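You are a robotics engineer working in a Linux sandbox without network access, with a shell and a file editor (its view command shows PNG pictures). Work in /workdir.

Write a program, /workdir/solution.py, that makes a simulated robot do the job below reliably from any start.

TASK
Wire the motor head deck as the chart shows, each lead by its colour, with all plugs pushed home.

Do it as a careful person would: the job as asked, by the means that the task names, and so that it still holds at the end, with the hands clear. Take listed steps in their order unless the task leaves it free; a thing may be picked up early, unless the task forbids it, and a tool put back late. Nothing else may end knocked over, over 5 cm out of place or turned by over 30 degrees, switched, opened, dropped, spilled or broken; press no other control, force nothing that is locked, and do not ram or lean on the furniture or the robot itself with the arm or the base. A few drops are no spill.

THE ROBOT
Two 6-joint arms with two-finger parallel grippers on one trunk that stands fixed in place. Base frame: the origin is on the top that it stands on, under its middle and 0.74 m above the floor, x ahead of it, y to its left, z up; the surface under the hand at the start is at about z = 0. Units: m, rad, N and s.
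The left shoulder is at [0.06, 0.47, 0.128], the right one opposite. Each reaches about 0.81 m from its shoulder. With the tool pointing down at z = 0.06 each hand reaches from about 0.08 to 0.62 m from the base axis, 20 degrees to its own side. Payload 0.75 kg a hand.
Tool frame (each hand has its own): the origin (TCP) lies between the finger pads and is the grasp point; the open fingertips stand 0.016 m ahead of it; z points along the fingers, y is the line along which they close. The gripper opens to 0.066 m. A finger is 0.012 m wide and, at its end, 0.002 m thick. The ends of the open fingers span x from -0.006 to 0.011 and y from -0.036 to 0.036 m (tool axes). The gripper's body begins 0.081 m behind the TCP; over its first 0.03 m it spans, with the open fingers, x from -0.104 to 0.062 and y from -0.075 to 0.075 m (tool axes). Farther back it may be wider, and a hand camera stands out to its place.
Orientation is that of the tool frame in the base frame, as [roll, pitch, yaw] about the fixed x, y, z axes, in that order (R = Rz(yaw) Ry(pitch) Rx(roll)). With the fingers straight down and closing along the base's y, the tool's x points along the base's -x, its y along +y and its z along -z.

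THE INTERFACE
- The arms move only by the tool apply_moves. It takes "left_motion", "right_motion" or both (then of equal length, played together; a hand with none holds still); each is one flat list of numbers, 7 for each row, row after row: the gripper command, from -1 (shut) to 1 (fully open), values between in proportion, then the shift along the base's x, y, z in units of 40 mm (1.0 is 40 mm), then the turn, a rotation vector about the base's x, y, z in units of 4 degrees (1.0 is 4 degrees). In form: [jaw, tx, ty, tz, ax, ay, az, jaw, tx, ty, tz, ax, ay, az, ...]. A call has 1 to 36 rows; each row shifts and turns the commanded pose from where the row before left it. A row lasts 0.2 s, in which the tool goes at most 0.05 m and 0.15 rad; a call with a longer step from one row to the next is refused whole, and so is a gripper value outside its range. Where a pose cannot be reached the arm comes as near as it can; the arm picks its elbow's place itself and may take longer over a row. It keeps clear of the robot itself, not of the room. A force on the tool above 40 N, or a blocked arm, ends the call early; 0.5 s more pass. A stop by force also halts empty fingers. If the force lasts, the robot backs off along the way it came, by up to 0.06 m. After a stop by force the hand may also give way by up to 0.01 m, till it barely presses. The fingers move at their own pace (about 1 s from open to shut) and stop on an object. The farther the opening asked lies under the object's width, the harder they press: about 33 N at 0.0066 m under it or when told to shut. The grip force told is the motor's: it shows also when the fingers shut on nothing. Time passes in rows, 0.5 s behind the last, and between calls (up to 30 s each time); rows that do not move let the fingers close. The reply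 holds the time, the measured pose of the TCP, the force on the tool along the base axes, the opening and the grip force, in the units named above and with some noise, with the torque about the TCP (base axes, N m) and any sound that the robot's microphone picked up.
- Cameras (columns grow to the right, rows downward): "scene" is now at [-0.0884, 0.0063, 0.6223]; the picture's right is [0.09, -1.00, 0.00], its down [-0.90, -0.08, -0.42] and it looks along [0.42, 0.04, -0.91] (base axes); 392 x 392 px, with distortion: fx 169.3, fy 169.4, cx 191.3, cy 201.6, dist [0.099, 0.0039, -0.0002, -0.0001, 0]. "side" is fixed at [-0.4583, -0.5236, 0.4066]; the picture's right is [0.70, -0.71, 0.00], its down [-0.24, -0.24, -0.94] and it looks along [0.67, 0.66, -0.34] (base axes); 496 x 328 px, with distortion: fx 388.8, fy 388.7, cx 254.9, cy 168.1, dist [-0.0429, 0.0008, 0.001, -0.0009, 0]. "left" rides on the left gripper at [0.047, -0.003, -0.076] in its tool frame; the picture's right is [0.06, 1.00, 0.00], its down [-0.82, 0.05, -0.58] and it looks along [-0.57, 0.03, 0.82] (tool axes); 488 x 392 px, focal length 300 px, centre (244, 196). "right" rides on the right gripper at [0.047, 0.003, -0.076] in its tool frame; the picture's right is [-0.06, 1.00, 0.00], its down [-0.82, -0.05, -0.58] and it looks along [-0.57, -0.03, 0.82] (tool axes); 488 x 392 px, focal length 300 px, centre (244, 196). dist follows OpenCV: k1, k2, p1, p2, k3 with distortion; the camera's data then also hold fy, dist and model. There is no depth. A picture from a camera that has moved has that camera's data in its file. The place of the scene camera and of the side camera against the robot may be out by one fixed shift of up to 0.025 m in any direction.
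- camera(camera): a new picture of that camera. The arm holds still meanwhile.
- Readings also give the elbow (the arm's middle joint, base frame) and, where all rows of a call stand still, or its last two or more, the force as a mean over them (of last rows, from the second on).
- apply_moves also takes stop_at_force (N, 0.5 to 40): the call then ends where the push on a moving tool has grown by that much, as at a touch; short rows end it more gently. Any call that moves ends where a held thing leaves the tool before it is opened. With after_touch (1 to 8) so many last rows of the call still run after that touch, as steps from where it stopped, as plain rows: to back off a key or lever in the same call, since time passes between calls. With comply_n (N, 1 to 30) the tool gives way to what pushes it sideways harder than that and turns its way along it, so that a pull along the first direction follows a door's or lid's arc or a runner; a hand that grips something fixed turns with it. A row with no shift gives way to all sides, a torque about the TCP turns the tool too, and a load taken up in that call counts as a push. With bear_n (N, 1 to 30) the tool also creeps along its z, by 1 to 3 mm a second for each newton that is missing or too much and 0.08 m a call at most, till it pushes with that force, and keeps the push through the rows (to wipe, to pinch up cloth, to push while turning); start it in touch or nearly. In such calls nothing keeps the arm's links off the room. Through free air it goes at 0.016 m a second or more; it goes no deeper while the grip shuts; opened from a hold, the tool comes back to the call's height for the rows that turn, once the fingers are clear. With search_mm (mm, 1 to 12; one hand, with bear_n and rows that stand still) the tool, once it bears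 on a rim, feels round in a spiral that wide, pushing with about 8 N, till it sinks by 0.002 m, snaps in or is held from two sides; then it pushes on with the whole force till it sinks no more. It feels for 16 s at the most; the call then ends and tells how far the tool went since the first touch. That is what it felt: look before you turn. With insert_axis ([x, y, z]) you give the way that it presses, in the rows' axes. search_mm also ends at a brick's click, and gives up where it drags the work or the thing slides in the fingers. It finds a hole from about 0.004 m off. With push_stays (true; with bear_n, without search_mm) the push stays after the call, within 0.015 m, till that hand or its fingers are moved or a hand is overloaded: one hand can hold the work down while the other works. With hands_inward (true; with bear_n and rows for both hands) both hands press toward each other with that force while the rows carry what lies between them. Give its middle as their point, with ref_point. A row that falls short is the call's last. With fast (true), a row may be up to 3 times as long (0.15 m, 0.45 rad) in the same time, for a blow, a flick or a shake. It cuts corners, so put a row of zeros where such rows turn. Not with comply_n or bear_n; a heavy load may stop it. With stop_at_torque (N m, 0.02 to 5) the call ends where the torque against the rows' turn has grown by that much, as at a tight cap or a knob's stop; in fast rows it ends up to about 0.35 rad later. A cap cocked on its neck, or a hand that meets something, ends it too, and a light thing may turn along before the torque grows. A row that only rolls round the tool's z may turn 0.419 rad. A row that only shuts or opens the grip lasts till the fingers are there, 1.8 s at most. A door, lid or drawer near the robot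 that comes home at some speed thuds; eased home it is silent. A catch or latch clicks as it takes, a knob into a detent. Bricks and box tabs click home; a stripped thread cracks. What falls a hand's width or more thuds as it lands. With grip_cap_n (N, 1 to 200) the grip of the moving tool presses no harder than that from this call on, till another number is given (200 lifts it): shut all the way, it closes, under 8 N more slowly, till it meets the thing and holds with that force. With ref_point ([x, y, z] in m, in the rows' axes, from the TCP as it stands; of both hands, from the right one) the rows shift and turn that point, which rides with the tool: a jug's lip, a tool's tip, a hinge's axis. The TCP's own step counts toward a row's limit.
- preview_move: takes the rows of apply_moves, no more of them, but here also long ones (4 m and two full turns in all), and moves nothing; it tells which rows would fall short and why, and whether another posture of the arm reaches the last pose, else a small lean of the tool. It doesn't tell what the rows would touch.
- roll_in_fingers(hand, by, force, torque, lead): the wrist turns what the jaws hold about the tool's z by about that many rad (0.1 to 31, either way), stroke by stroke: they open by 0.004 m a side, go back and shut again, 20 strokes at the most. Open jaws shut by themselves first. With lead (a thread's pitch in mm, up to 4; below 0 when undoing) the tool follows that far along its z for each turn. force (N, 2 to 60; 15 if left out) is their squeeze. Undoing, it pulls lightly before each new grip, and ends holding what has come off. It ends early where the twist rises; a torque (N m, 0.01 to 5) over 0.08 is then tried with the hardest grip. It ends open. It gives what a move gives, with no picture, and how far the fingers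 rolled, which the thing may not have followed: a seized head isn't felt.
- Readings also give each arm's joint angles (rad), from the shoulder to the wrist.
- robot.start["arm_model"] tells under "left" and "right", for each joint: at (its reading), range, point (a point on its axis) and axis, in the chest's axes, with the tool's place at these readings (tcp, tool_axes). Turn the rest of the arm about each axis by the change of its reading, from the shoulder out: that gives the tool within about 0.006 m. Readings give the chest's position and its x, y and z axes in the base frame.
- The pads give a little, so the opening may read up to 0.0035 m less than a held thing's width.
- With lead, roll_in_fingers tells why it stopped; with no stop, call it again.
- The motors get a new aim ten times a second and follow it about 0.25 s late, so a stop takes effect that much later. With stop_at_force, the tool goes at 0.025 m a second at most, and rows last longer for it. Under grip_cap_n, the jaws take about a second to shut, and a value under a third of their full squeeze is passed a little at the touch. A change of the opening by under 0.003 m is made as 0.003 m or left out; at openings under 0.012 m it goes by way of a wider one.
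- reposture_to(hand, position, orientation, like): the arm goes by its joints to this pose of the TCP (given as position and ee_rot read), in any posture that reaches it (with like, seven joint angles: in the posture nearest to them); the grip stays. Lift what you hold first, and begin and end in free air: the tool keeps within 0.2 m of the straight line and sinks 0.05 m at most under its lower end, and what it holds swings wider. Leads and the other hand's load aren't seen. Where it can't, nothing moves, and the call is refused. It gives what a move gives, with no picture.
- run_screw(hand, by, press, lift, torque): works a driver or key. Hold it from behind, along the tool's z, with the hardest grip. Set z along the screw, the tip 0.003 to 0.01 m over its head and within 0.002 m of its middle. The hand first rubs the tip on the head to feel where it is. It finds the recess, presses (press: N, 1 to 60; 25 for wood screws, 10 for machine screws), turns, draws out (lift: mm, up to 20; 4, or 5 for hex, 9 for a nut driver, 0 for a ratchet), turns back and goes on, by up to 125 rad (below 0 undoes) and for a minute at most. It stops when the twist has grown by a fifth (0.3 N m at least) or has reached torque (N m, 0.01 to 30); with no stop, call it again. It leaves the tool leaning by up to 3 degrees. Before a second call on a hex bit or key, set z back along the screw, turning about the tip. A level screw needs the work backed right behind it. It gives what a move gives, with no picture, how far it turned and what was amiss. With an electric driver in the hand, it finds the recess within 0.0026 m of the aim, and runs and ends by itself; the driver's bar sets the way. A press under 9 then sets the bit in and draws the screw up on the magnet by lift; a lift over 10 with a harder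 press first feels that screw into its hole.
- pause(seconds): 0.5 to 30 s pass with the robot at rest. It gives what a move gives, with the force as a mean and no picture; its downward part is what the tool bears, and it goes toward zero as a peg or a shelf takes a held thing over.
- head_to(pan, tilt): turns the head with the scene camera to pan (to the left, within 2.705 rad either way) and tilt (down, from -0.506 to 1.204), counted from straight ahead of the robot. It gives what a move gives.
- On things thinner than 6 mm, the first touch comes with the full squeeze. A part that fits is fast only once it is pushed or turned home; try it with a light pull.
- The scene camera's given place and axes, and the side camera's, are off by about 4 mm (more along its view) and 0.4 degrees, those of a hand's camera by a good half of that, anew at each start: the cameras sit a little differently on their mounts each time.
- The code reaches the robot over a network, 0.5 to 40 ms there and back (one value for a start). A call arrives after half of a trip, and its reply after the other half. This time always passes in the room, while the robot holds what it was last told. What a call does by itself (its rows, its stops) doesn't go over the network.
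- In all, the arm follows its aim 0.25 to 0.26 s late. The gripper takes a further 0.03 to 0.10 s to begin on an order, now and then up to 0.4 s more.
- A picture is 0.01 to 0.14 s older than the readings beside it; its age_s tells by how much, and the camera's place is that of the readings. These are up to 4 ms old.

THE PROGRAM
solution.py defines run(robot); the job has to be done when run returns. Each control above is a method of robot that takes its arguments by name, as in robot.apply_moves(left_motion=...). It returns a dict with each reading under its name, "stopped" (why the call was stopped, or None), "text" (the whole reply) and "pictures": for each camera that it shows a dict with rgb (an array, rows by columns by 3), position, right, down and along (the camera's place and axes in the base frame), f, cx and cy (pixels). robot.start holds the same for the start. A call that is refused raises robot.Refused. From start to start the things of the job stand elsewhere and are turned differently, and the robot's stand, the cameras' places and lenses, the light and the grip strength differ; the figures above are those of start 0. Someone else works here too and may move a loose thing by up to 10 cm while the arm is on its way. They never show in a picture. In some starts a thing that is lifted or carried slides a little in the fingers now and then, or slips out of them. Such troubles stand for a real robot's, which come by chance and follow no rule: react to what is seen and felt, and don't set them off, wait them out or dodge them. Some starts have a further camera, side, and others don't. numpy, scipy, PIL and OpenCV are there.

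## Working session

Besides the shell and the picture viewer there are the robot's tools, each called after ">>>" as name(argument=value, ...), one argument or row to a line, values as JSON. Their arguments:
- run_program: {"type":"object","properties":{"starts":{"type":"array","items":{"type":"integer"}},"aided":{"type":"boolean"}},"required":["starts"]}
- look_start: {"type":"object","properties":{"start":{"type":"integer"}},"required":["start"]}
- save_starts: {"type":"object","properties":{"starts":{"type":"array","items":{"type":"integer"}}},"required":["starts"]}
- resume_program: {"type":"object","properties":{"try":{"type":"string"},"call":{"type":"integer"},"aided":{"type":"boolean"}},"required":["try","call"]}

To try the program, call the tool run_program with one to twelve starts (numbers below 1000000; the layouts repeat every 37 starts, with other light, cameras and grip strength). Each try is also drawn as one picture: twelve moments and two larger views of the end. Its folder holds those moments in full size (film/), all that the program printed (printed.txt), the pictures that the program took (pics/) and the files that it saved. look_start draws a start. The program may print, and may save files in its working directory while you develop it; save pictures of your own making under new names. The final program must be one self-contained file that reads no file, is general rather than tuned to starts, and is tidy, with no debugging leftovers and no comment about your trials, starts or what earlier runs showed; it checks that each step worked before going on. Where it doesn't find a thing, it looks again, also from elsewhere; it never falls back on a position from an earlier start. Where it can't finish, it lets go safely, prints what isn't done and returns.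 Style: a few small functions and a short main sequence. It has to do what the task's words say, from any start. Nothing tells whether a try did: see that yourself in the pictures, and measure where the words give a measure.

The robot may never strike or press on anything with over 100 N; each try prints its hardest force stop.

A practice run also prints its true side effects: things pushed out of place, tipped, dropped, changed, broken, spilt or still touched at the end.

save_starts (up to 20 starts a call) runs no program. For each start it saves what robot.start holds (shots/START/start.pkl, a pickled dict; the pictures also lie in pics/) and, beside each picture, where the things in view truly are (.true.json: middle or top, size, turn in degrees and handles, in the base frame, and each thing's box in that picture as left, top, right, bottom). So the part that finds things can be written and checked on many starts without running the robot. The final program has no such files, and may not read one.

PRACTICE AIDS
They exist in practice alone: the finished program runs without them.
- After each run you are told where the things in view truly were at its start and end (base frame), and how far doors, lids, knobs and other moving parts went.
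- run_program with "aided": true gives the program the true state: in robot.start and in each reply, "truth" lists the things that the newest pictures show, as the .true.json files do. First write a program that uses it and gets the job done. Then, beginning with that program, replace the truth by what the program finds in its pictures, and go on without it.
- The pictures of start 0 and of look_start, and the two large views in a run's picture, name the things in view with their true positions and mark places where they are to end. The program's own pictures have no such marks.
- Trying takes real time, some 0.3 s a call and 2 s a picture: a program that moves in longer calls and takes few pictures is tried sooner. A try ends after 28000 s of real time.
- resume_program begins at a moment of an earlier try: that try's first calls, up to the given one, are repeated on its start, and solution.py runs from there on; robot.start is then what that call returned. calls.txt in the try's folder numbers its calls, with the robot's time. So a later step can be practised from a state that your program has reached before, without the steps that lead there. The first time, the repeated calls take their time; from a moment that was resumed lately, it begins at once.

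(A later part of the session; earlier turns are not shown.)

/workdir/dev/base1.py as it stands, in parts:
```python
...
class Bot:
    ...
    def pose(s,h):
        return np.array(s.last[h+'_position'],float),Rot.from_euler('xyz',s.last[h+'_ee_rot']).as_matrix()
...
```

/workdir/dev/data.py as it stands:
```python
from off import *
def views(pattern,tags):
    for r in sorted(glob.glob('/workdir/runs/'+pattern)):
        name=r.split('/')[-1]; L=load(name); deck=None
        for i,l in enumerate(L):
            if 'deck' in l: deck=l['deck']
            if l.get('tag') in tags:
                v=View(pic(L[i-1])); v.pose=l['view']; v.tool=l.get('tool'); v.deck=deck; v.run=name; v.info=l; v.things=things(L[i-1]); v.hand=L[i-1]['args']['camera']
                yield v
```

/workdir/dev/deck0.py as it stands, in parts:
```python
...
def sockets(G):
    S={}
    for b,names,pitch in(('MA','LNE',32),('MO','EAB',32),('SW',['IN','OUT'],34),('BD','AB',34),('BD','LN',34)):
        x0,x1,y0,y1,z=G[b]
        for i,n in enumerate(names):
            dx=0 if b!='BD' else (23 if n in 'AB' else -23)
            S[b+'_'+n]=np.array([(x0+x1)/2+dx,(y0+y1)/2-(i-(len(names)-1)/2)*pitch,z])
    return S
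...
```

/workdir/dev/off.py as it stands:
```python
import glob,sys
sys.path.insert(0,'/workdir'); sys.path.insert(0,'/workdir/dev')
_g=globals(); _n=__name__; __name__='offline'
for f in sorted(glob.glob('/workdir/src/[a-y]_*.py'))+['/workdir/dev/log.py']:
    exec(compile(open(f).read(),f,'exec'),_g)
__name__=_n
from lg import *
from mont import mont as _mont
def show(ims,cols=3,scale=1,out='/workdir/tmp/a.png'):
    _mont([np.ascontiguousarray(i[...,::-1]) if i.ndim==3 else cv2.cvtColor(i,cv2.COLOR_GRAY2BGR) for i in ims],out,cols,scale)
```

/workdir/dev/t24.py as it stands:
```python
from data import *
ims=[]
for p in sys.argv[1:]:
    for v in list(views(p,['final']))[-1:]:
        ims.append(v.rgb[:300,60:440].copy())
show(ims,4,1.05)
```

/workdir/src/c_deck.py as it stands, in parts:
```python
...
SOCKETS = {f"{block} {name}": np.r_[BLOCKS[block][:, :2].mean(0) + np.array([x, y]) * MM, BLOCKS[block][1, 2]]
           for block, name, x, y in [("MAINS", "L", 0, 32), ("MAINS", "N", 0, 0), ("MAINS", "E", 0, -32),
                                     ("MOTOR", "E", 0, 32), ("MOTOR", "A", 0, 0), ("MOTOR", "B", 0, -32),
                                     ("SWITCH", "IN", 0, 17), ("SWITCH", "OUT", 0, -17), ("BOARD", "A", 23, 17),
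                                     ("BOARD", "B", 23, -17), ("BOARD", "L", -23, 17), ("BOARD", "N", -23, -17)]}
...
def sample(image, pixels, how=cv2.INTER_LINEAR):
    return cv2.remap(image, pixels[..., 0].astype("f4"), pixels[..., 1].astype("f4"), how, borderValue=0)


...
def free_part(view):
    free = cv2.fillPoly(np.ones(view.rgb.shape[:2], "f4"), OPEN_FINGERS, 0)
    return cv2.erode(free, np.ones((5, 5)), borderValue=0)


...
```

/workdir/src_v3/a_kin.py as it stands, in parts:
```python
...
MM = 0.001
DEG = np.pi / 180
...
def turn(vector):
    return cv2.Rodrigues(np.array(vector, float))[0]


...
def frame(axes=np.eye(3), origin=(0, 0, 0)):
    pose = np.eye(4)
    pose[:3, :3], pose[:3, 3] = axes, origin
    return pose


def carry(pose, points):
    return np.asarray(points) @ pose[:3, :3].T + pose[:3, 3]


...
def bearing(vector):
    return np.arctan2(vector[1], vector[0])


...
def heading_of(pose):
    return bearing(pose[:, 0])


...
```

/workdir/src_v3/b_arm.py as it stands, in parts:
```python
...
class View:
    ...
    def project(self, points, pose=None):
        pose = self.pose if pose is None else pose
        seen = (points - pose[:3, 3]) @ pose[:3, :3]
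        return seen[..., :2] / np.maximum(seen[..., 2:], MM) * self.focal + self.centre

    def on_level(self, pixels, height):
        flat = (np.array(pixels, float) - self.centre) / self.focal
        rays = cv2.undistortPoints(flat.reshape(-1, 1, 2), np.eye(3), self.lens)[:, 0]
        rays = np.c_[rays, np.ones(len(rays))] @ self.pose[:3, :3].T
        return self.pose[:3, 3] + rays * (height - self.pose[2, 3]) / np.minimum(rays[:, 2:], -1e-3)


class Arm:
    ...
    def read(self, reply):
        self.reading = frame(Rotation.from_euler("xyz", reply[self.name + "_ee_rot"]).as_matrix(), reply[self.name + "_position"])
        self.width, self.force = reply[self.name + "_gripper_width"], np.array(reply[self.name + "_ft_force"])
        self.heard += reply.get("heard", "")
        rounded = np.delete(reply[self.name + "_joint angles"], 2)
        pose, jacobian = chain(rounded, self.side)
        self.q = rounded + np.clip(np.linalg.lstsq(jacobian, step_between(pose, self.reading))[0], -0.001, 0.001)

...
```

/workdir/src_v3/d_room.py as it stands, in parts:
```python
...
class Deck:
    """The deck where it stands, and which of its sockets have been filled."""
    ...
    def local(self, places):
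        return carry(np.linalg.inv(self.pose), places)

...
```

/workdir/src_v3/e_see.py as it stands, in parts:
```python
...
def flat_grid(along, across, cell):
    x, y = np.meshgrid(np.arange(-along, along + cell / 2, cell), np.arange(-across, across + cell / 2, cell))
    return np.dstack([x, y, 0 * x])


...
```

>>> run_program(
  starts=[37,38,39,40,41,42,43,44,45,46,47,48],
  aided=true,
)

```text
start 37: the program ran to its end; ended at 17 s after 10 calls; force stops 0; side effects: none; picture: runs/028_start37/film.png
truly, at the start (base frame, m): brown lead middle [0.376, 0.249, 0.002]; brown bullet plug middle [0.283, 0.264, 0.006], turned -101.0 degrees; brown bullet plug middle [0.297, 0.227, 0.006], turned -101.0 degrees; black lead middle [0.302, -0.116, 0.009]; black bullet plug middle [0.207, -0.13, 0.006], turned -76.0 degrees; black bullet plug middle [0.234, -0.158, 0.006], turned -76.0 degrees; blue lead middle [0.183, 0.203, 0.01]; blue bullet plug middle [0.082, 0.234, 0.006], turned -105.0 degrees; blue bullet plug middle [0.093, 0.196, 0.006], turned -105.0 degrees; green lead middle [0.286, 0.391, 0.002]; green bullet plug middle [0.204, 0.445, 0.006], turned -114.0 degrees; green bullet plug middle [0.208, 0.406, 0.006], turned -114.0 degrees; red lead middle [0.19, -0.198, 0.002]; red bullet plug middle [0.089, -0.157, 0.006], turned -103.0 degrees; red bullet plug middle [0.1, -0.195, 0.006], turned -103.0 degrees; white lead middle [0.148, -0.273, 0.002]
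truly, at the end (base frame, m): brown lead middle [0.376, 0.249, 0.002]; brown bullet plug middle [0.283, 0.264, 0.006], turned -101.0 degrees; brown bullet plug middle [0.297, 0.227, 0.006], turned -101.0 degrees; black lead middle [0.302, -0.116, 0.009]; black bullet plug middle [0.207, -0.13, 0.006], turned -76.0 degrees; black bullet plug middle [0.234, -0.158, 0.006], turned -76.0 degrees; blue lead middle [0.183, 0.203, 0.01]; blue bullet plug middle [0.082, 0.234, 0.006], turned -105.0 degrees; blue bullet plug middle [0.093, 0.196, 0.006], turned -105.0 degrees; green lead middle [0.286, 0.391, 0.002]; green bullet plug middle [0.204, 0.445, 0.006], turned -114.0 degrees; green bullet plug middle [0.208, 0.406, 0.006], turned -114.0 degrees; red lead middle [0.19, -0.198, 0.002]; red bullet plug middle [0.089, -0.157, 0.006], turned -103.0 degrees; red bullet plug middle [0.1, -0.195, 0.006], turned -103.0 degrees; white lead middle [0.148, -0.273, 0.002]
wall 15 cpu 1

start 38: the program ran to its end; ended at 17 s after 10 calls; force stops 0; side effects: none; picture: runs/028_start38/film.png
truly, at the start (base frame, m): brown lead middle [0.319, 0.269, 0.002]; brown bullet plug middle [0.222, 0.266, 0.006], turned -86.0 degrees; brown bullet plug middle [0.245, 0.234, 0.006], turned -86.0 degrees; black lead middle [0.243, -0.133, 0.003]; black bullet plug middle [0.16, -0.08, 0.006], turned -114.0 degrees; black bullet plug middle [0.164, -0.119, 0.006], turned -114.0 degrees; blue lead middle [0.289, 0.441, 0.006]; blue bullet plug middle [0.199, 0.385, 0.006], turned -55.0 degrees; blue bullet plug middle [0.235, 0.369, 0.006], turned -55.0 degrees; green lead middle [0.366, 0.439, 0.002]; green bullet plug middle [0.297, 0.509, 0.006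], turned -126.0 degrees; green bullet plug middle [0.293, 0.47, 0.006], turned -126.0 degrees; red lead middle [0.313, -0.148, 0.002]; red bullet plug middle [0.212, -0.189, 0.006], turned -59.0 degrees; red bullet plug middle [0.246, -0.209, 0.006], turned -60.0 degrees; white lead middle [0.247, -0.3, 0.002]
truly, at the end (base frame, m): brown lead middle [0.319, 0.269, 0.002]; brown bullet plug middle [0.222, 0.266, 0.006], turned -86.0 degrees; brown bullet plug middle [0.245, 0.234, 0.006], turned -86.0 degrees; black lead middle [0.243, -0.133, 0.003]; black bullet plug middle [0.16, -0.08, 0.006], turned -114.0 degrees; black bullet plug middle [0.164, -0.119, 0.006], turned -114.0 degrees; blue lead middle [0.289, 0.441, 0.006]; blue bullet plug middle [0.199, 0.385, 0.006], turned -55.0 degrees; blue bullet plug middle [0.235, 0.369, 0.006], turned -55.0 degrees; green lead middle [0.366, 0.439, 0.002]; green bullet plug middle [0.297, 0.509, 0.006], turned -126.0 degrees; green bullet plug middle [0.293, 0.47, 0.006], turned -126.0 degrees; red lead middle [0.313, -0.148, 0.002]; red bullet plug middle [0.212, -0.189, 0.006], turned -59.0 degrees; red bullet plug middle [0.246, -0.209, 0.006], turned -60.0 degrees; white lead middle [0.247, -0.3, 0.002]
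wall 14 cpu 1

start 39: the program ran to its end; ended at 17 s after 10 calls; force stops 0; side effects: none; picture: runs/028_start39/film.png
truly, at the start (base frame, m): brown lead middle [0.31, 0.202, 0.002]; brown bullet plug middle [0.213, 0.222, 0.006], turned -93.0 degrees; brown bullet plug middle [0.231, 0.188, 0.006], turned -93.0 degrees; black lead middle [0.238, -0.143, 0.002]; black bullet plug middle [0.143, -0.11, 0.006], turned -90.0 degrees; black bullet plug middle [0.163, -0.144, 0.006], turned -90.0 degrees; blue lead middle [0.453, 0.25, 0.002]; blue bullet plug middle [0.365, 0.314, 0.006], turned -118.0 degrees; blue bullet plug middle [0.367, 0.274, 0.006], turned -118.0 degrees; green lead middle [0.263, 0.337, 0.002]; green bullet plug middle [0.175, 0.291, 0.006], turned -54.0 degrees; green bullet plug middle [0.212, 0.276, 0.006], turned -54.0 degrees; red lead middle [0.242, -0.349, 0.002]; red bullet plug middle [0.168, -0.268, 0.006], turned -129.0 degrees; red bullet plug middle [0.162, -0.307, 0.006], turned -129.0 degrees; white lead middle [0.431, -0.315, 0.002]
truly, at the end (base frame, m): brown lead middle [0.31, 0.202, 0.002]; brown bullet plug middle [0.213, 0.222, 0.006], turned -93.0 degrees; brown bullet plug middle [0.231, 0.188, 0.006], turned -93.0 degrees; black lead middle [0.238, -0.143, 0.002]; black bullet plug middle [0.143, -0.11, 0.006], turned -90.0 degrees; black bullet plug middle [0.163, -0.144, 0.006], turned -90.0 degrees; blue lead middle [0.453, 0.25, 0.002]; blue bullet plug middle [0.365, 0.314, 0.006], turned -118.0 degrees; blue bullet plug middle [0.367, 0.274, 0.006], turned -118.0 degrees; green lead middle [0.263, 0.337, 0.002]; green bullet plug middle [0.175, 0.291, 0.006], turned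 -54.0 degrees; green bullet plug middle [0.212, 0.276, 0.006], turned -54.0 degrees; red lead middle [0.242, -0.349, 0.002]; red bullet plug middle [0.168, -0.268, 0.006], turned -129.0 degrees; red bullet plug middle [0.162, -0.307, 0.006], turned -129.0 degrees; white lead middle [0.431, -0.315, 0.002]
wall 13 cpu 1

start 40: the program ran to its end; ended at 15 s after 10 calls; force stops 0; side effects: none; picture: runs/028_start40/film.png
truly, at the start (base frame, m): brown lead middle [0.276, 0.13, 0.002]; brown bullet plug middle [0.183, 0.161, 0.006], turned -101.0 degrees; brown bullet plug middle [0.196, 0.124, 0.006], turned -101.0 degrees; black lead middle [0.24, -0.264, 0.002]; black bullet plug middle [0.15, -0.224, 0.006], turned -105.0 degrees; black bullet plug middle [0.16, -0.262, 0.006], turned -105.0 degrees; blue lead middle [0.202, 0.157, 0.003]; blue bullet plug middle [0.11, 0.162, 0.006], turned -112.0 degrees; blue bullet plug middle [0.116, 0.123, 0.006], turned -112.0 degrees; green lead middle [0.273, 0.304, 0.002]; green bullet plug middle [0.179, 0.333, 0.006], turned -98.0 degrees; green bullet plug middle [0.194, 0.297, 0.006], turned -98.0 degrees; red lead middle [0.385, -0.331, 0.002]; red bullet plug middle [0.277, -0.319, 0.006], turned -88.0 degrees; red bullet plug middle [0.298, -0.352, 0.006], turned -88.0 degrees; white lead middle [0.364, -0.491, 0.002]
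truly, at the end (base frame, m): brown lead middle [0.276, 0.13, 0.002]; brown bullet plug middle [0.183, 0.161, 0.006], turned -101.0 degrees; brown bullet plug middle [0.196, 0.124, 0.006], turned -101.0 degrees; black lead middle [0.24, -0.264, 0.002]; black bullet plug middle [0.15, -0.224, 0.006], turned -105.0 degrees; black bullet plug middle [0.16, -0.262, 0.006], turned -105.0 degrees; blue lead middle [0.202, 0.157, 0.003]; blue bullet plug middle [0.11, 0.162, 0.006], turned -112.0 degrees; blue bullet plug middle [0.116, 0.123, 0.006], turned -112.0 degrees; green lead middle [0.273, 0.304, 0.002]; green bullet plug middle [0.179, 0.333, 0.006], turned -98.0 degrees; green bullet plug middle [0.194, 0.297, 0.006], turned -98.0 degrees; red lead middle [0.385, -0.331, 0.002]; red bullet plug middle [0.277, -0.319, 0.006], turned -88.0 degrees; red bullet plug middle [0.298, -0.352, 0.006], turned -88.0 degrees; white lead middle [0.364, -0.491, 0.002]
wall 13 cpu 1

start 41: the program ran to its end; ended at 16 s after 10 calls; force stops 0; side effects: none; picture: runs/028_start41/film.png
truly, at the start (base frame, m): brown lead middle [0.093, 0.152, 0.002]; brown bullet plug middle [-0.006, 0.14, 0.006], turned -74.0 degrees; brown bullet plug middle [0.023, 0.113, 0.006], turned -74.0 degrees; black lead middle [0.265, -0.262, 0.002]; black bullet plug middle [0.167, -0.267, 0.006], turned -78.0 degrees; black bullet plug middle [0.193, -0.296, 0.006], turned -78.0 degrees; blue lead middle [0.13, 0.219, 0.002]; blue bullet plug middle [0.034, 0.271, 0.006], turned -110.0 degrees; blue bullet plug middle [0.041, 0.232, 0.006], turned -110.0 degrees; green lead middle [0.221, 0.294, 0.002]; green bullet plug middle [0.13, 0.333, 0.006],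 turned -104.0 degrees; green bullet plug middle [0.141, 0.295, 0.006], turned -104.0 degrees; red lead middle [0.085, -0.311, 0.002]; red bullet plug middle [-0.005, -0.249, 0.006], turned -117.0 degrees; red bullet plug middle [-0.002, -0.288, 0.006], turned -117.0 degrees; white lead middle [0.317, -0.503, 0.002]
truly, at the end (base frame, m): brown lead middle [0.093, 0.152, 0.002]; brown bullet plug middle [-0.006, 0.14, 0.006], turned -74.0 degrees; brown bullet plug middle [0.023, 0.113, 0.006], turned -74.0 degrees; black lead middle [0.265, -0.262, 0.002]; black bullet plug middle [0.167, -0.267, 0.006], turned -78.0 degrees; black bullet plug middle [0.193, -0.296, 0.006], turned -78.0 degrees; blue lead middle [0.13, 0.219, 0.002]; blue bullet plug middle [0.034, 0.271, 0.006], turned -110.0 degrees; blue bullet plug middle [0.041, 0.232, 0.006], turned -110.0 degrees; green lead middle [0.221, 0.294, 0.002]; green bullet plug middle [0.13, 0.333, 0.006], turned -104.0 degrees; green bullet plug middle [0.141, 0.295, 0.006], turned -104.0 degrees; red lead middle [0.085, -0.311, 0.002]; red bullet plug middle [-0.005, -0.249, 0.006], turned -117.0 degrees; red bullet plug middle [-0.002, -0.288, 0.006], turned -117.0 degrees; white lead middle [0.317, -0.503, 0.002]
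wall 13 cpu 1

start 42: the program ran to its end; ended at 18 s after 10 calls; force stops 0; side effects: none; picture: runs/028_start42/film.png
truly, at the start (base frame, m): brown lead middle [0.272, 0.248, 0.003]; brown bullet plug middle [0.173, 0.247, 0.006], turned -85.0 degrees; brown bullet plug middle [0.198, 0.221, 0.006], turned -82.0 degrees; black lead middle [0.241, -0.139, 0.003]; black bullet plug middle [0.15, -0.098, 0.006], turned -91.0 degrees; black bullet plug middle [0.17, -0.132, 0.006], turned -91.0 degrees; blue lead middle [0.261, 0.285, 0.003]; blue bullet plug middle [0.162, 0.329, 0.006], turned -104.0 degrees; blue bullet plug middle [0.171, 0.292, 0.006], turned -103.0 degrees; green lead middle [0.361, 0.334, 0.002]; green bullet plug middle [0.292, 0.405, 0.006], turned -127.0 degrees; green bullet plug middle [0.288, 0.366, 0.006], turned -127.0 degrees; red lead middle [0.257, -0.2, 0.002]; red bullet plug middle [0.153, -0.232, 0.006], turned -65.0 degrees; red bullet plug middle [0.186, -0.254, 0.006], turned -65.0 degrees; white lead middle [0.449, -0.33, 0.002]
truly, at the end (base frame, m): brown lead middle [0.272, 0.248, 0.003]; brown bullet plug middle [0.173, 0.247, 0.006], turned -85.0 degrees; brown bullet plug middle [0.198, 0.221, 0.006], turned -82.0 degrees; black lead middle [0.241, -0.139, 0.003]; black bullet plug middle [0.15, -0.098, 0.006], turned -91.0 degrees; black bullet plug middle [0.17, -0.132, 0.006], turned -91.0 degrees; blue lead middle [0.261, 0.285, 0.003]; blue bullet plug middle [0.162, 0.329, 0.006], turned -104.0 degrees; blue bullet plug middle [0.171, 0.292, 0.006], turned -103.0 degrees; green lead middle [0.361, 0.334, 0.002]; green bullet plug middle [0.292, 0.405, 0.006], turned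 -127.0 degrees; green bullet plug middle [0.288, 0.366, 0.006], turned -127.0 degrees; red lead middle [0.257, -0.2, 0.002]; red bullet plug middle [0.153, -0.232, 0.006], turned -65.0 degrees; red bullet plug middle [0.186, -0.254, 0.006], turned -65.0 degrees; white lead middle [0.449, -0.33, 0.002]
wall 14 cpu 1

start 43: the program ran to its end; ended at 17 s after 10 calls; force stops 0; side effects: none; picture: runs/028_start43/film.png
truly, at the start (base frame, m): brown lead middle [0.271, 0.239, 0.004]; brown bullet plug middle [0.175, 0.244, 0.006], turned -87.0 degrees; brown bullet plug middle [0.194, 0.214, 0.006], turned -84.0 degrees; black lead middle [0.207, -0.141, 0.003]; black bullet plug middle [0.132, -0.073, 0.006], turned -124.0 degrees; black bullet plug middle [0.133, -0.115, 0.006], turned -123.0 degrees; blue lead middle [0.309, 0.288, 0.003]; blue bullet plug middle [0.201, 0.313, 0.006], turned -95.0 degrees; blue bullet plug middle [0.222, 0.281, 0.006], turned -99.0 degrees; green lead middle [0.377, 0.324, 0.002]; green bullet plug middle [0.292, 0.374, 0.006], turned -112.0 degrees; green bullet plug middle [0.297, 0.335, 0.006], turned -111.0 degrees; red lead middle [0.25, -0.19, 0.003]; red bullet plug middle [0.141, -0.192, 0.006], turned -81.0 degrees; red bullet plug middle [0.166, -0.222, 0.006], turned -81.0 degrees; white lead middle [0.384, -0.243, 0.002]
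truly, at the end (base frame, m): brown lead middle [0.271, 0.239, 0.004]; brown bullet plug middle [0.175, 0.244, 0.006], turned -87.0 degrees; brown bullet plug middle [0.194, 0.214, 0.006], turned -84.0 degrees; black lead middle [0.207, -0.141, 0.003]; black bullet plug middle [0.132, -0.073, 0.006], turned -124.0 degrees; black bullet plug middle [0.133, -0.115, 0.006], turned -123.0 degrees; blue lead middle [0.309, 0.288, 0.003]; blue bullet plug middle [0.201, 0.313, 0.006], turned -95.0 degrees; blue bullet plug middle [0.222, 0.281, 0.006], turned -99.0 degrees; green lead middle [0.377, 0.324, 0.002]; green bullet plug middle [0.292, 0.374, 0.006], turned -112.0 degrees; green bullet plug middle [0.297, 0.335, 0.006], turned -111.0 degrees; red lead middle [0.25, -0.19, 0.003]; red bullet plug middle [0.141, -0.192, 0.006], turned -81.0 degrees; red bullet plug middle [0.166, -0.222, 0.006], turned -81.0 degrees; white lead middle [0.384, -0.243, 0.002]
wall 14 cpu 1

start 44: the program ran to its end; ended at 17 s after 10 calls; force stops 0; side effects: none; picture: runs/028_start44/film.png
truly, at the start (base frame, m): brown lead middle [0.353, 0.184, 0.002]; brown bullet plug middle [0.255, 0.194, 0.006], turned -87.0 degrees; brown bullet plug middle [0.277, 0.161, 0.006], turned -87.0 degrees; black lead middle [0.437, -0.221, 0.002]; black bullet plug middle [0.345, -0.183, 0.006], turned -103.0 degrees; black bullet plug middle [0.357, -0.221, 0.006], turned -103.0 degrees; blue lead middle [0.328, 0.312, 0.002]; blue bullet plug middle [0.219, 0.312, 0.006], turned -82.0 degrees; blue bullet plug middle [0.244, 0.281, 0.006], turned -82.0 degrees; green lead middle [0.373, 0.442, 0.002]; green bullet plug middle [0.275, 0.429, 0.006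], turned -74.0 degrees; green bullet plug middle [0.303, 0.402, 0.006], turned -74.0 degrees; red lead middle [0.217, -0.162, 0.002]; red bullet plug middle [0.108, -0.155, 0.006], turned -85.0 degrees; red bullet plug middle [0.131, -0.188, 0.006], turned -85.0 degrees; white lead middle [0.284, -0.245, 0.002]
truly, at the end (base frame, m): brown lead middle [0.353, 0.184, 0.002]; brown bullet plug middle [0.255, 0.194, 0.006], turned -87.0 degrees; brown bullet plug middle [0.277, 0.161, 0.006], turned -87.0 degrees; black lead middle [0.437, -0.221, 0.002]; black bullet plug middle [0.345, -0.183, 0.006], turned -103.0 degrees; black bullet plug middle [0.357, -0.221, 0.006], turned -103.0 degrees; blue lead middle [0.328, 0.312, 0.002]; blue bullet plug middle [0.219, 0.312, 0.006], turned -82.0 degrees; blue bullet plug middle [0.244, 0.281, 0.006], turned -82.0 degrees; green lead middle [0.373, 0.442, 0.002]; green bullet plug middle [0.275, 0.429, 0.006], turned -74.0 degrees; green bullet plug middle [0.303, 0.402, 0.006], turned -74.0 degrees; red lead middle [0.217, -0.162, 0.002]; red bullet plug middle [0.108, -0.155, 0.006], turned -85.0 degrees; red bullet plug middle [0.131, -0.188, 0.006], turned -85.0 degrees; white lead middle [0.284, -0.245, 0.002]
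wall 14 cpu 1

start 45: the program ran to its end; ended at 17 s after 10 calls; force stops 0; side effects: none; picture: runs/028_start45/film.png
truly, at the start (base frame, m): brown lead middle [0.377, 0.223, 0.002]; brown bullet plug middle [0.28, 0.244, 0.006], turned -93.0 degrees; brown bullet plug middle [0.298, 0.209, 0.006], turned -93.0 degrees; black lead middle [0.225, -0.178, 0.002]; black bullet plug middle [0.142, -0.125, 0.006], turned -113.0 degrees; black bullet plug middle [0.147, -0.164, 0.006], turned -113.0 degrees; blue lead middle [0.38, 0.295, 0.002]; blue bullet plug middle [0.272, 0.31, 0.006], turned -90.0 degrees; blue bullet plug middle [0.292, 0.276, 0.006], turned -90.0 degrees; green lead middle [0.21, 0.315, 0.002]; green bullet plug middle [0.116, 0.309, 0.006], turned -87.0 degrees; green bullet plug middle [0.137, 0.276, 0.006], turned -87.0 degrees; red lead middle [0.338, -0.233, 0.002]; red bullet plug middle [0.228, -0.232, 0.006], turned -82.0 degrees; red bullet plug middle [0.253, -0.263, 0.006], turned -82.0 degrees; white lead middle [0.219, -0.269, 0.002]
truly, at the end (base frame, m): brown lead middle [0.377, 0.223, 0.002]; brown bullet plug middle [0.28, 0.244, 0.006], turned -93.0 degrees; brown bullet plug middle [0.298, 0.209, 0.006], turned -93.0 degrees; black lead middle [0.225, -0.178, 0.002]; black bullet plug middle [0.142, -0.125, 0.006], turned -113.0 degrees; black bullet plug middle [0.147, -0.164, 0.006], turned -113.0 degrees; blue lead middle [0.38, 0.295, 0.002]; blue bullet plug middle [0.272, 0.31, 0.006], turned -90.0 degrees; blue bullet plug middle [0.292, 0.276, 0.006], turned -90.0 degrees; green lead middle [0.21, 0.315, 0.002]; green bullet plug middle [0.116, 0.309, 0.006], turned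 -87.0 degrees; green bullet plug middle [0.137, 0.276, 0.006], turned -87.0 degrees; red lead middle [0.338, -0.233, 0.002]; red bullet plug middle [0.228, -0.232, 0.006], turned -82.0 degrees; red bullet plug middle [0.253, -0.263, 0.006], turned -82.0 degrees; white lead middle [0.219, -0.269, 0.002]
wall 15 cpu 1

start 46: the program ran to its end; ended at 17 s after 10 calls; force stops 0; side effects: none; picture: runs/028_start46/film.png
truly, at the start (base frame, m): brown lead middle [0.18, 0.18, 0.002]; brown bullet plug middle [0.093, 0.221, 0.006], turned -113.0 degrees; brown bullet plug middle [0.098, 0.182, 0.006], turned -113.0 degrees; black lead middle [0.118, -0.184, 0.002]; black bullet plug middle [0.022, -0.163, 0.006], turned -93.0 degrees; black bullet plug middle [0.04, -0.198, 0.006], turned -93.0 degrees; blue lead middle [0.182, 0.264, 0.002]; blue bullet plug middle [0.093, 0.327, 0.006], turned -117.0 degrees; blue bullet plug middle [0.096, 0.287, 0.006], turned -117.0 degrees; green lead middle [0.301, 0.356, 0.002]; green bullet plug middle [0.206, 0.384, 0.006], turned -98.0 degrees; green bullet plug middle [0.222, 0.348, 0.006], turned -98.0 degrees; red lead middle [0.359, -0.296, 0.002]; red bullet plug middle [0.254, -0.268, 0.006], turned -97.0 degrees; red bullet plug middle [0.27, -0.304, 0.006], turned -97.0 degrees; white lead middle [0.319, -0.396, 0.002]
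truly, at the end (base frame, m): brown lead middle [0.18, 0.18, 0.002]; brown bullet plug middle [0.093, 0.221, 0.006], turned -113.0 degrees; brown bullet plug middle [0.098, 0.182, 0.006], turned -113.0 degrees; black lead middle [0.118, -0.184, 0.002]; black bullet plug middle [0.022, -0.163, 0.006], turned -93.0 degrees; black bullet plug middle [0.04, -0.198, 0.006], turned -93.0 degrees; blue lead middle [0.182, 0.264, 0.002]; blue bullet plug middle [0.093, 0.327, 0.006], turned -117.0 degrees; blue bullet plug middle [0.096, 0.287, 0.006], turned -117.0 degrees; green lead middle [0.301, 0.356, 0.002]; green bullet plug middle [0.206, 0.384, 0.006], turned -98.0 degrees; green bullet plug middle [0.222, 0.348, 0.006], turned -98.0 degrees; red lead middle [0.359, -0.296, 0.002]; red bullet plug middle [0.254, -0.268, 0.006], turned -97.0 degrees; red bullet plug middle [0.27, -0.304, 0.006], turned -97.0 degrees; white lead middle [0.319, -0.396, 0.002]
wall 14 cpu 1

start 47: the program ran to its end; ended at 15 s after 10 calls; force stops 0; side effects: none; picture: runs/028_start47/film.png
truly, at the start (base frame, m): brown lead middle [0.393, 0.144, 0.002]; brown bullet plug middle [0.302, 0.182, 0.006], turned -104.0 degrees; brown bullet plug middle [0.313, 0.144, 0.006], turned -104.0 degrees; black lead middle [0.195, -0.235, 0.002]; black bullet plug middle [0.097, -0.248, 0.006], turned -73.0 degrees; black bullet plug middle [0.126, -0.275, 0.006], turned -73.0 degrees; blue lead middle [0.286, 0.238, 0.002]; blue bullet plug middle [0.177, 0.25, 0.006], turned -88.0 degrees; blue bullet plug middle [0.198, 0.217, 0.006], turned -88.0 degrees; green lead middle [0.35, 0.348, 0.002]; green bullet plug middle [0.255, 0.376, 0.006], turned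 -97.0 degrees; green bullet plug middle [0.271, 0.34, 0.006], turned -97.0 degrees; red lead middle [0.285, -0.366, 0.002]; red bullet plug middle [0.186, -0.32, 0.006], turned -107.0 degrees; red bullet plug middle [0.196, -0.358, 0.006], turned -107.0 degrees; white lead middle [0.296, -0.464, 0.002]
truly, at the end (base frame, m): brown lead middle [0.393, 0.144, 0.002]; brown bullet plug middle [0.302, 0.182, 0.006], turned -104.0 degrees; brown bullet plug middle [0.313, 0.144, 0.006], turned -104.0 degrees; black lead middle [0.195, -0.235, 0.002]; black bullet plug middle [0.097, -0.248, 0.006], turned -73.0 degrees; black bullet plug middle [0.126, -0.275, 0.006], turned -73.0 degrees; blue lead middle [0.286, 0.238, 0.002]; blue bullet plug middle [0.177, 0.25, 0.006], turned -88.0 degrees; blue bullet plug middle [0.198, 0.217, 0.006], turned -88.0 degrees; green lead middle [0.35, 0.348, 0.002]; green bullet plug middle [0.255, 0.376, 0.006], turned -97.0 degrees; green bullet plug middle [0.271, 0.34, 0.006], turned -97.0 degrees; red lead middle [0.285, -0.366, 0.002]; red bullet plug middle [0.186, -0.32, 0.006], turned -107.0 degrees; red bullet plug middle [0.196, -0.358, 0.006], turned -107.0 degrees; white lead middle [0.296, -0.464, 0.002]
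wall 12 cpu 0

start 48: the program ran to its end; ended at 17 s after 10 calls; force stops 0; side effects: none; picture: runs/028_start48/film.png
truly, at the start (base frame, m): brown lead middle [0.349, 0.345, 0.002]; brown bullet plug middle [0.257, 0.31, 0.006], turned -60.0 degrees; brown bullet plug middle [0.291, 0.29, 0.006], turned -60.0 degrees; black lead middle [0.335, -0.132, 0.002]; black bullet plug middle [0.266, -0.06, 0.006], turned -127.0 degrees; black bullet plug middle [0.261, -0.099, 0.006], turned -127.0 degrees; blue lead middle [0.224, 0.293, 0.005]; blue bullet plug middle [0.122, 0.315, 0.006], turned -97.0 degrees; blue bullet plug middle [0.138, 0.279, 0.006], turned -97.0 degrees; green lead middle [0.349, 0.44, 0.002]; green bullet plug middle [0.256, 0.472, 0.006], turned -100.0 degrees; green bullet plug middle [0.269, 0.435, 0.006], turned -100.0 degrees; red lead middle [0.436, -0.221, 0.002]; red bullet plug middle [0.333, -0.185, 0.006], turned -101.0 degrees; red bullet plug middle [0.346, -0.222, 0.006], turned -101.0 degrees; white lead middle [0.248, -0.27, 0.002]
truly, at the end (base frame, m): brown lead middle [0.349, 0.345, 0.002]; brown bullet plug middle [0.257, 0.31, 0.006], turned -60.0 degrees; brown bullet plug middle [0.291, 0.29, 0.006], turned -60.0 degrees; black lead middle [0.335, -0.132, 0.002]; black bullet plug middle [0.266, -0.06, 0.006], turned -127.0 degrees; black bullet plug middle [0.261, -0.099, 0.006], turned -127.0 degrees; blue lead middle [0.224, 0.293, 0.005]; blue bullet plug middle [0.122, 0.315, 0.006], turned -97.0 degrees; blue bullet plug middle [0.138, 0.279, 0.006], turned -97.0 degrees; green lead middle [0.349, 0.44, 0.002]; green bullet plug middle [0.256, 0.472, 0.006], turned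 -100.0 degrees; green bullet plug middle [0.269, 0.435, 0.006], turned -100.0 degrees; red lead middle [0.436, -0.221, 0.002]; red bullet plug middle [0.333, -0.185, 0.006], turned -101.0 degrees; red bullet plug middle [0.346, -0.222, 0.006], turned -101.0 degrees; white lead middle [0.248, -0.27, 0.002]
wall 14 cpu 1
```

```bash
cd /workdir/dev; cat > t62.py <<'E'
from data import *
V=list(views('028_*',['chart']))
show([v.rgb for v in V[0::2]],4,1)
E
python3 t62.py
```

```text
(no output)
```

View /workdir/tmp/a.png

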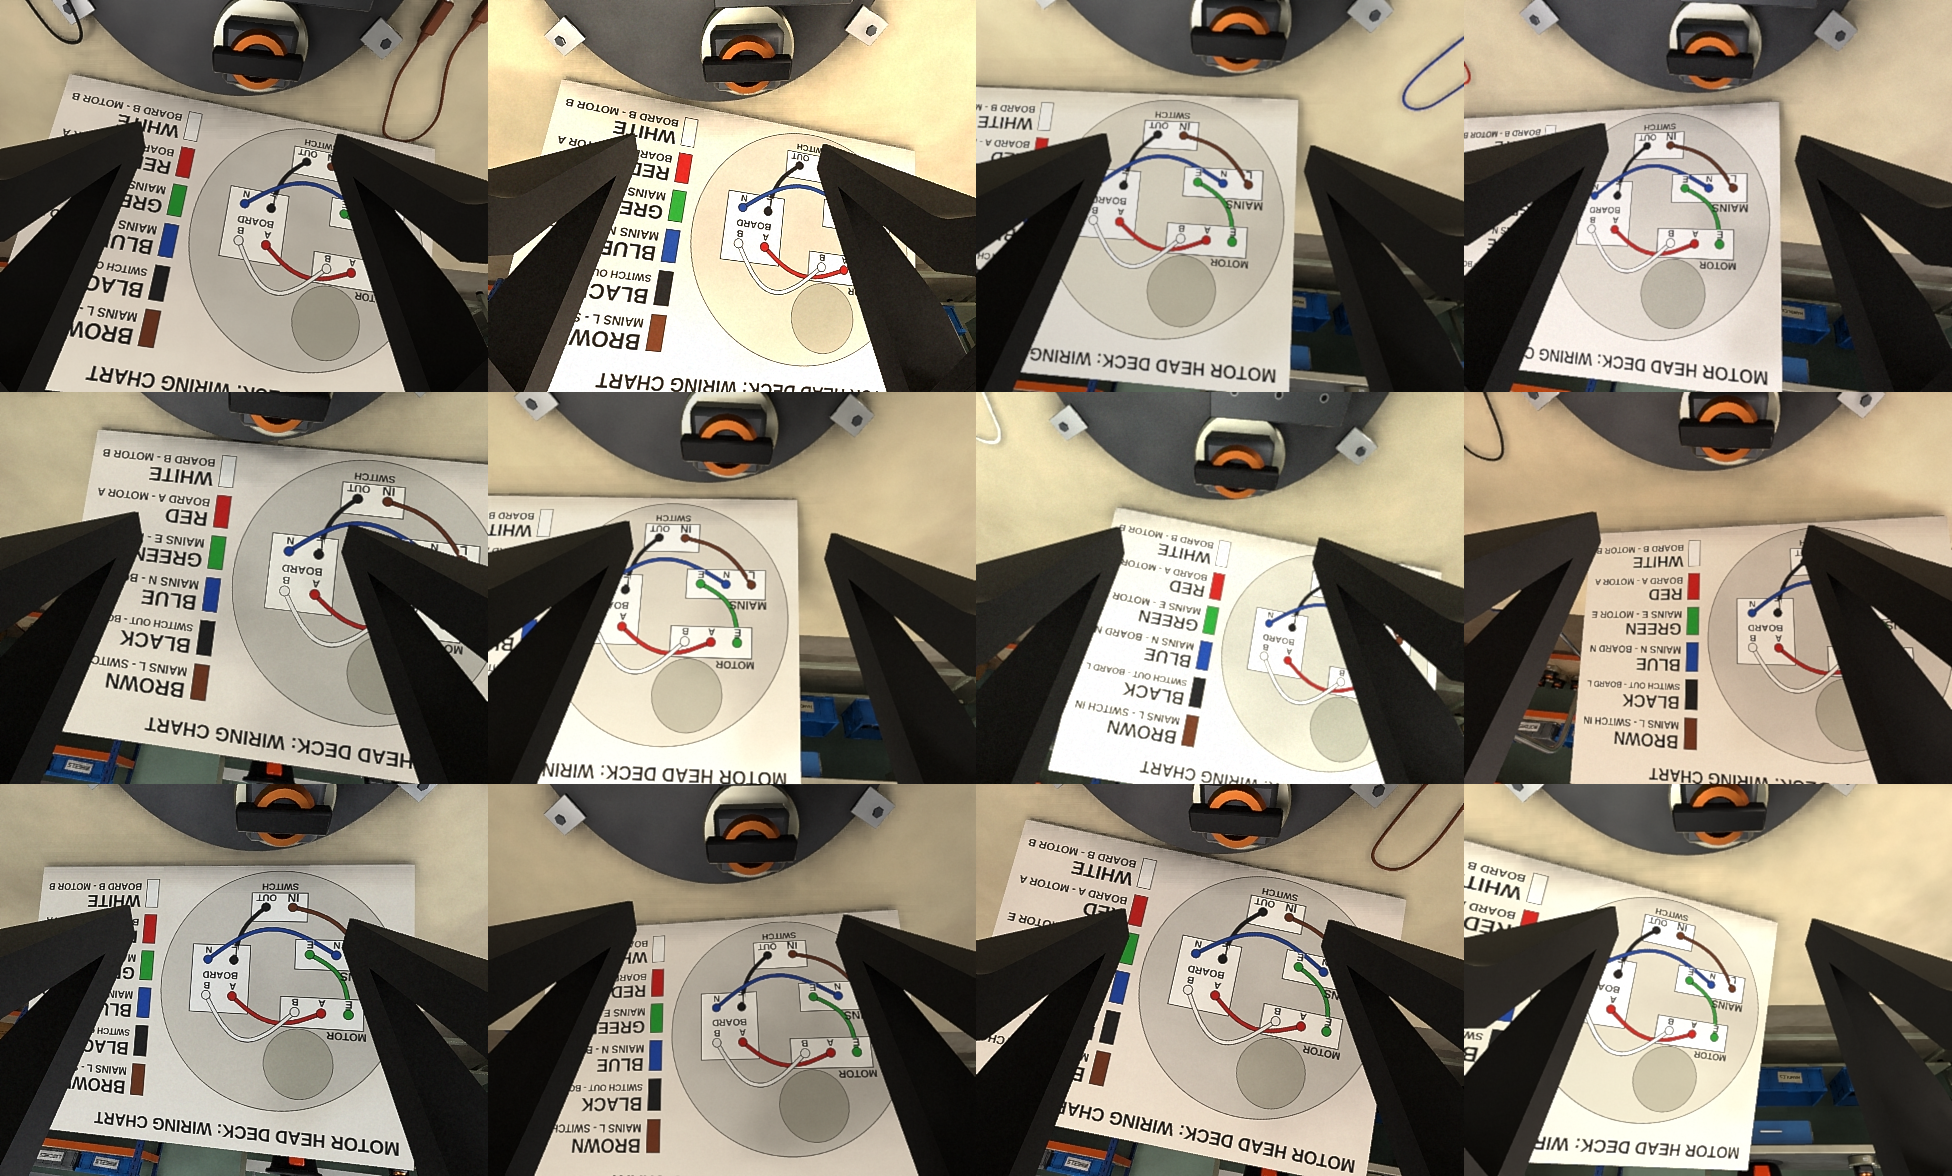

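```bash
cd /workdir/dev; cat > t63.py <<'E'
from data import *
V=list(views('028_*',['chart']))[0::2]
D={8:({'SWITCH OUT':(266,907),'SWITCH IN':(292,907),'BOARD N':(208,958),'BOARD L':(234,959),'BOARD B':(205,994),'BOARD A':(232,996),'MAINS E':(309,954),'MAINS N':(336,955),'MOTOR B':(294,1012),'MOTOR A':(321,1013),'MOTOR E':(348,1014)},[(44,866),(415,865)],(0,784)),
10:({'SWITCH OUT':(1262,911),'SWITCH IN':(1289,917),'BOARD N':(1196,953),'BOARD L':(1223,959),'BOARD B':(1188,989),'BOARD A':(1215,995),'MAINS E':(1298,966),'MAINS N':(1323,971),'MOTOR B':(1276,1021),'MOTOR A':(1301,1026),'MOTOR E':(1326,1031)},[(1026,821),(1405,895)],(976,784)),
2:({'SWITCH OUT':(1157,134),'SWITCH IN':(1184,135),'BOARD L':(1124,185),'BOARD B':(1094,219),'BOARD A':(1120,221),'MAINS E':(1198,181),'MAINS N':(1223,183),'MAINS L':(1248,184),'MOTOR B':(1181,238),'MOTOR A':(1207,240),'MOTOR E':(1232,242)},[(976,90),(1299,99)],(976,0))}
for k,(P,B,o) in D.items():
    v=V[k]; K=np.array([[v.focal,0,v.centre[0]],[0,v.focal,v.centre[1]],[0,0,1]])
    obj=np.array([SOCKETS[n]*[1,1,0] for n in P]); px=np.array(list(P.values()),float)-o
    ok,r,t=cv2.solvePnP(obj,px,K,None); T=frame(turn(r.ravel()),t.ravel())
    res=cv2.projectPoints(obj,r,t,K,None)[0][:,0]-px
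    b=v.on_level(np.array(B,float)-o,0); W=v.pose@T; n=W[:3,2]; eye=v.pose[:3,3]
    s=[(x-eye)@n/((W[:3,3]-eye)@n) for x in b]
    mid=eye+(W[:3,3]-eye)*np.mean(s)
    print(np.abs(res).max(),'lean',np.degrees(np.arccos(n[2])),'yaw',np.degrees(bearing(-n)),'scale',s,'mid',mid,Deck(v.deck).local(mid),'deck',v.deck[:2,3],np.degrees(heading_of(v.deck)),np.degrees(bearing(b[1]-b[0]))-90)
E
python3 t63.py
```

```text
0.7432044222248351 lean 56.770507487661355 yaw 3.0751676881581766 scale [np.float64(0.8339572857841937), np.float64(0.8210476870576771)] mid [0.56 0.04 0.11] [0.21 0.06 0.11] deck [ 0.34 -0.02] -0.49671657676937353 3.8728526782256125
0.8002644967277774 lean 58.409789087434234 yaw -10.558712288899988 scale [np.float64(0.8813798034231499), np.float64(0.8050185445034577)] mid [0.52 0.02 0.11] [0.21 0.08 0.11] deck [ 0.3  -0.06] -2.2912807834847815 -6.060249306919346
0.8790842012090252 lean 57.48842036380299 yaw -1.0602908097686339 scale [np.float64(0.9017443979598083), np.float64(0.8614120875588085)] mid [ 0.59 -0.05  0.11] [ 0.24 -0.04  0.11] deck [ 0.35 -0.02] -0.22340903135031942 1.5563468796594861
```

```bash
cd /workdir; cat > src/e_t_chart.py <<'E'


# ---------------------------------------------------------------- reading the chart

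CHART_LEAN, CHART_HEIGHT = 59 * DEG, 0.11
DOTS = 0.85 * np.array(list(SOCKETS.values())) * [1, 1, 0]
INKS = {"brown": (0.47, 0.24, 0.16), "black": (0.14, 0.14, 0.14), "blue": (0.14, 0.29, 0.72),
        "green": (0.2, 0.62, 0.25), "red": (0.85, 0.15, 0.15), "white": (0.93, 0.93, 0.93)}


def find_diagram(view, deck, ink):
    """The pose of the chart's drawing of the deck, found by the dots on its sockets."""
    dots = np.linalg.norm(flat_grid(0.11, 0.11, 2 * MM)[:, :, None] - DOTS, axis=3).min(2) < 5 * MM
    found = []
    for behind, yaw in itertools.product(np.arange(0.15, 0.34, 0.01), np.arange(-24, 25, 3) * DEG):
        pose = frame(turn(yaw * Z) @ turn(-CHART_LEAN * Y), deck.middle + [behind, 0, CHART_HEIGHT])
        scores = cv2.matchTemplate(sample(ink, view.project(carry(pose, flat_grid(0.15, 0.31, 2 * MM)))), dots.astype("f4"), cv2.TM_CCOEFF)
        found.append((scores.max(), pose @ frame(origin=flat_grid(0.04, 0.2, 2 * MM).reshape(-1, 3)[scores.argmax()])))
    return max(found, key=lambda fit: fit[0])[1]


def see_chart(view, deck):
    """The pose of the chart's drawing, and for each colour the sockets that it marks with it."""
    rgb = cv2.GaussianBlur(view.rgb.astype("f4") + 1, (0, 0), 0.8)
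    relative = rgb / cv2.morphologyEx(rgb, cv2.MORPH_CLOSE, np.ones((25, 25)))
    ink = (1 - relative.min(2)) * free_part(view)
    pose, wiring = find_diagram(view, deck, ink), {colour: [] for colour in INKS}
    pixels = view.project(carry(pose, DOTS))[None]
    for socket, dot, shown in zip(SOCKETS, sample(relative, pixels)[0], sample(free_part(view), pixels)[0]):
        colour = min(INKS, key=lambda colour: np.linalg.norm(dot - INKS[colour]))
        if shown and np.linalg.norm(dot - INKS[colour]) < 0.3:
            wiring[colour].append(socket)
    return pose, wiring
E
cat > dev/t64.py <<'E'
from data import *
W={'brown':('MAINS L','SWITCH IN'),'black':('SWITCH OUT','BOARD L'),'blue':('MAINS N','BOARD N'),'green':('MAINS E','MOTOR E'),'red':('BOARD A','MOTOR A'),'white':('BOARD B','MOTOR B')}
ims=[]; C={c:[] for c in W}
for v in views(sys.argv[1],['chart']):
    t=time.time(); deck=Deck(v.deck); pose,w=see_chart(v,deck)
    px=v.project(carry(pose,DOTS)); sh=sample(free_part(v),px[None])[0]
    rgb = cv2.GaussianBlur(v.rgb.astype("f4") + 1, (0, 0), 0.8); rel = rgb / cv2.morphologyEx(rgb, cv2.MORPH_CLOSE, np.ones((25, 25)))
    d=sample(rel,px[None])[0]
    for s,x,h in zip(SOCKETS,d,sh):
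        if h: C[[c for c in W if s in W[c]][0]].append(x)
    good=sum(s in W[c] for c in w for s in w[c]); bad=sum(s not in W[c] for c in w for s in w[c])
    print(v.run,v.hand,'shown',int((sh>0).sum()),'good',good,'bad',bad,(pose[:3,3]-deck.middle).round(3),round(np.degrees(bearing(pose[:,1]))-90),round(time.time()-t,1))
    im=v.rgb.copy()
    for p in px: cv2.circle(im,tuple(np.round(p*16).astype(int)),16*7,(255,0,255),1,cv2.LINE_AA,4)
    ims.append(im[60:330,80:420])
for c in C: print(c,np.median(C[c],0),np.min(C[c],0),np.max(C[c],0))
show(ims,6,1)
E
cd dev; python3 t64.py '028_*'
```

```text
028_start37 left shown 7 good 6 bad 1 [0.26 0.09 0.13] -15 1.1
028_start37 right shown 8 good 7 bad 0 [0.27 0.08 0.12] -15 1.1
028_start38 left shown 7 good 7 bad 0 [0.27 0.1  0.11] -12 1.0
028_start38 right shown 12 good 2 bad 5 [0.13 0.02 0.08] 24 1.0
028_start39 left shown 9 good 9 bad 0 [ 0.23 -0.04  0.12] 3 1.1
028_start39 right shown 12 good 12 bad 0 [ 0.24 -0.    0.12] 3 1.1
028_start40 left shown 10 good 10 bad 0 [ 0.25 -0.03  0.11] 9 1.1
028_start40 right shown 11 good 11 bad 0 [ 0.25 -0.04  0.12] 6 1.1
028_start41 left shown 6 good 6 bad 0 [0.2  0.14 0.11] -3 1.0
028_start41 right shown 12 good 2 bad 8 [ 0.32 -0.03  0.08] -6 1.0
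028_start42 left shown 8 good 8 bad 0 [ 0.24 -0.05  0.12] 0 1.0
028_start42 right shown 10 good 10 bad 0 [ 0.24 -0.04  0.12] 0 1.0
028_start43 left shown 12 good 1 bad 9 [0.31 0.05 0.12] 3 1.0
028_start43 right shown 12 good 2 bad 8 [0.33 0.07 0.1 ] 3 1.0
028_start44 left shown 12 good 1 bad 10 [0.28 0.05 0.13] 21 1.0
028_start44 right shown 12 good 1 bad 10 [ 0.35 -0.    0.14] -21 1.0
028_start45 left shown 9 good 9 bad 0 [0.21 0.06 0.11] 3 1.0
028_start45 right shown 8 good 8 bad 0 [0.24 0.07 0.13] 6 1.0
028_start46 left shown 9 good 9 bad 0 [0.27 0.08 0.13] 6 1.0
028_start46 right shown 7 good 7 bad 0 [0.27 0.1  0.12] 12 1.1
028_start47 left shown 10 good 10 bad 0 [0.22 0.07 0.1 ] -6 1.1
028_start47 right shown 9 good 9 bad 0 [0.23 0.06 0.11] -12 1.1
028_start48 left shown 9 good 9 bad 0 [ 0.27 -0.04  0.1 ] -15 1.1
028_start48 right shown 12 good 12 bad 0 [ 0.26 -0.02  0.12] -18 1.1
brown [0.43 0.24 0.16] [0.16 0.2  0.13] [1. 1. 1.]
black [0.15 0.15 0.15] [0.12 0.12 0.13] [1. 1. 1.]
blue [0.16 0.28 0.63] [0.13 0.14 0.13] [0.99 0.99 0.99]
green [0.19 0.62 0.24] [0.14 0.27 0.2 ] [0.98 0.99 0.98]
red [0.75 0.16 0.15] [0.13 0.14 0.13] [1. 1. 1.]
white [0.97 0.96 0.97] [0.32 0.32 0.3 ] [1. 1. 1.]
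```

```bash
cd /workdir; python3 - <<'E'
import re
p='src/e_t_chart.py'; s=open(p).read()
s=s.replace('''    dots = np.linalg.norm(flat_grid(0.11, 0.11, 2 * MM)[:, :, None] - DOTS, axis=3).min(2) < 5 * MM
''','''    away = np.linalg.norm(flat_grid(0.11, 0.11, 2 * MM)[:, :, None] - DOTS, axis=3).min(2)
    dots = np.interp(away / MM, [3, 6, 9, 30, 31], [1, 0, -0.15, -0.1, 0]).astype("f4")
''').replace('dots.astype("f4"), cv2.TM_CCOEFF)','dots, cv2.TM_CCORR)')
s=s.replace('ink = (1 - relative.min(2)) * free_part(view)','ink = cv2.morphologyEx(1 - relative.min(2), cv2.MORPH_OPEN, np.ones((5, 5))) * free_part(view)')
open(p,'w').write(s)
E
cd dev; python3 t64.py '028_*'
```

```text
028_start37 left shown 7 good 6 bad 1 [0.26 0.09 0.13] -15 1.1
028_start37 right shown 7 good 7 bad 0 [0.27 0.09 0.11] -9 1.2
028_start38 left shown 7 good 7 bad 0 [0.27 0.1  0.11] -12 1.2
028_start38 right shown 5 good 5 bad 0 [0.26 0.12 0.12] -18 1.3
028_start39 left shown 9 good 9 bad 0 [ 0.23 -0.04  0.12] 3 1.3
028_start39 right shown 12 good 12 bad 0 [ 0.24 -0.    0.12] 6 1.3
028_start40 left shown 10 good 10 bad 0 [ 0.25 -0.03  0.11] 9 1.2
028_start40 right shown 11 good 11 bad 0 [ 0.25 -0.04  0.12] 6 1.2
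028_start41 left shown 6 good 6 bad 0 [0.2  0.14 0.11] -3 1.3
028_start41 right shown 5 good 5 bad 0 [0.21 0.16 0.13] 3 1.3
028_start42 left shown 8 good 8 bad 0 [ 0.24 -0.05  0.12] 0 1.2
028_start42 right shown 10 good 10 bad 0 [ 0.24 -0.04  0.12] 0 1.3
028_start43 left shown 4 good 4 bad 0 [0.3  0.15 0.12] -9 1.3
028_start43 right shown 4 good 4 bad 0 [0.31 0.16 0.11] -6 1.1
028_start44 left shown 4 good 4 bad 0 [0.26 0.15 0.12] 9 1.1
028_start44 right shown 4 good 3 bad 1 [0.28 0.18 0.1 ] 3 1.2
028_start45 left shown 9 good 9 bad 0 [0.21 0.06 0.11] 3 1.3
028_start45 right shown 8 good 8 bad 0 [0.24 0.07 0.13] 6 1.2
028_start46 left shown 9 good 9 bad 0 [0.27 0.08 0.13] 6 1.2
028_start46 right shown 7 good 7 bad 0 [0.27 0.1  0.12] 12 1.1
028_start47 left shown 10 good 10 bad 0 [0.22 0.07 0.1 ] -6 1.2
028_start47 right shown 9 good 9 bad 0 [0.23 0.06 0.11] -12 1.2
028_start48 left shown 9 good 9 bad 0 [ 0.27 -0.04  0.1 ] -15 1.3
028_start48 right shown 12 good 12 bad 0 [ 0.26 -0.02  0.12] -18 1.3
brown [0.41 0.22 0.15] [0.37 0.2  0.13] [0.48 0.32 0.27]
black [0.15 0.14 0.14] [0.12 0.12 0.13] [0.2  0.19 0.18]
blue [0.15 0.28 0.63] [0.13 0.25 0.56] [0.23 0.32 0.67]
green [0.19 0.62 0.23] [0.16 0.57 0.2 ] [0.34 0.66 0.34]
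red [0.74 0.16 0.15] [0.6  0.14 0.13] [0.93 0.33 0.31]
white [0.97 0.97 0.97] [0.87 0.87 0.87] [1. 1. 1.]
```

```bash
cd /workdir/dev; python3 t24.py '027_*'
```

```text
(no output)
```

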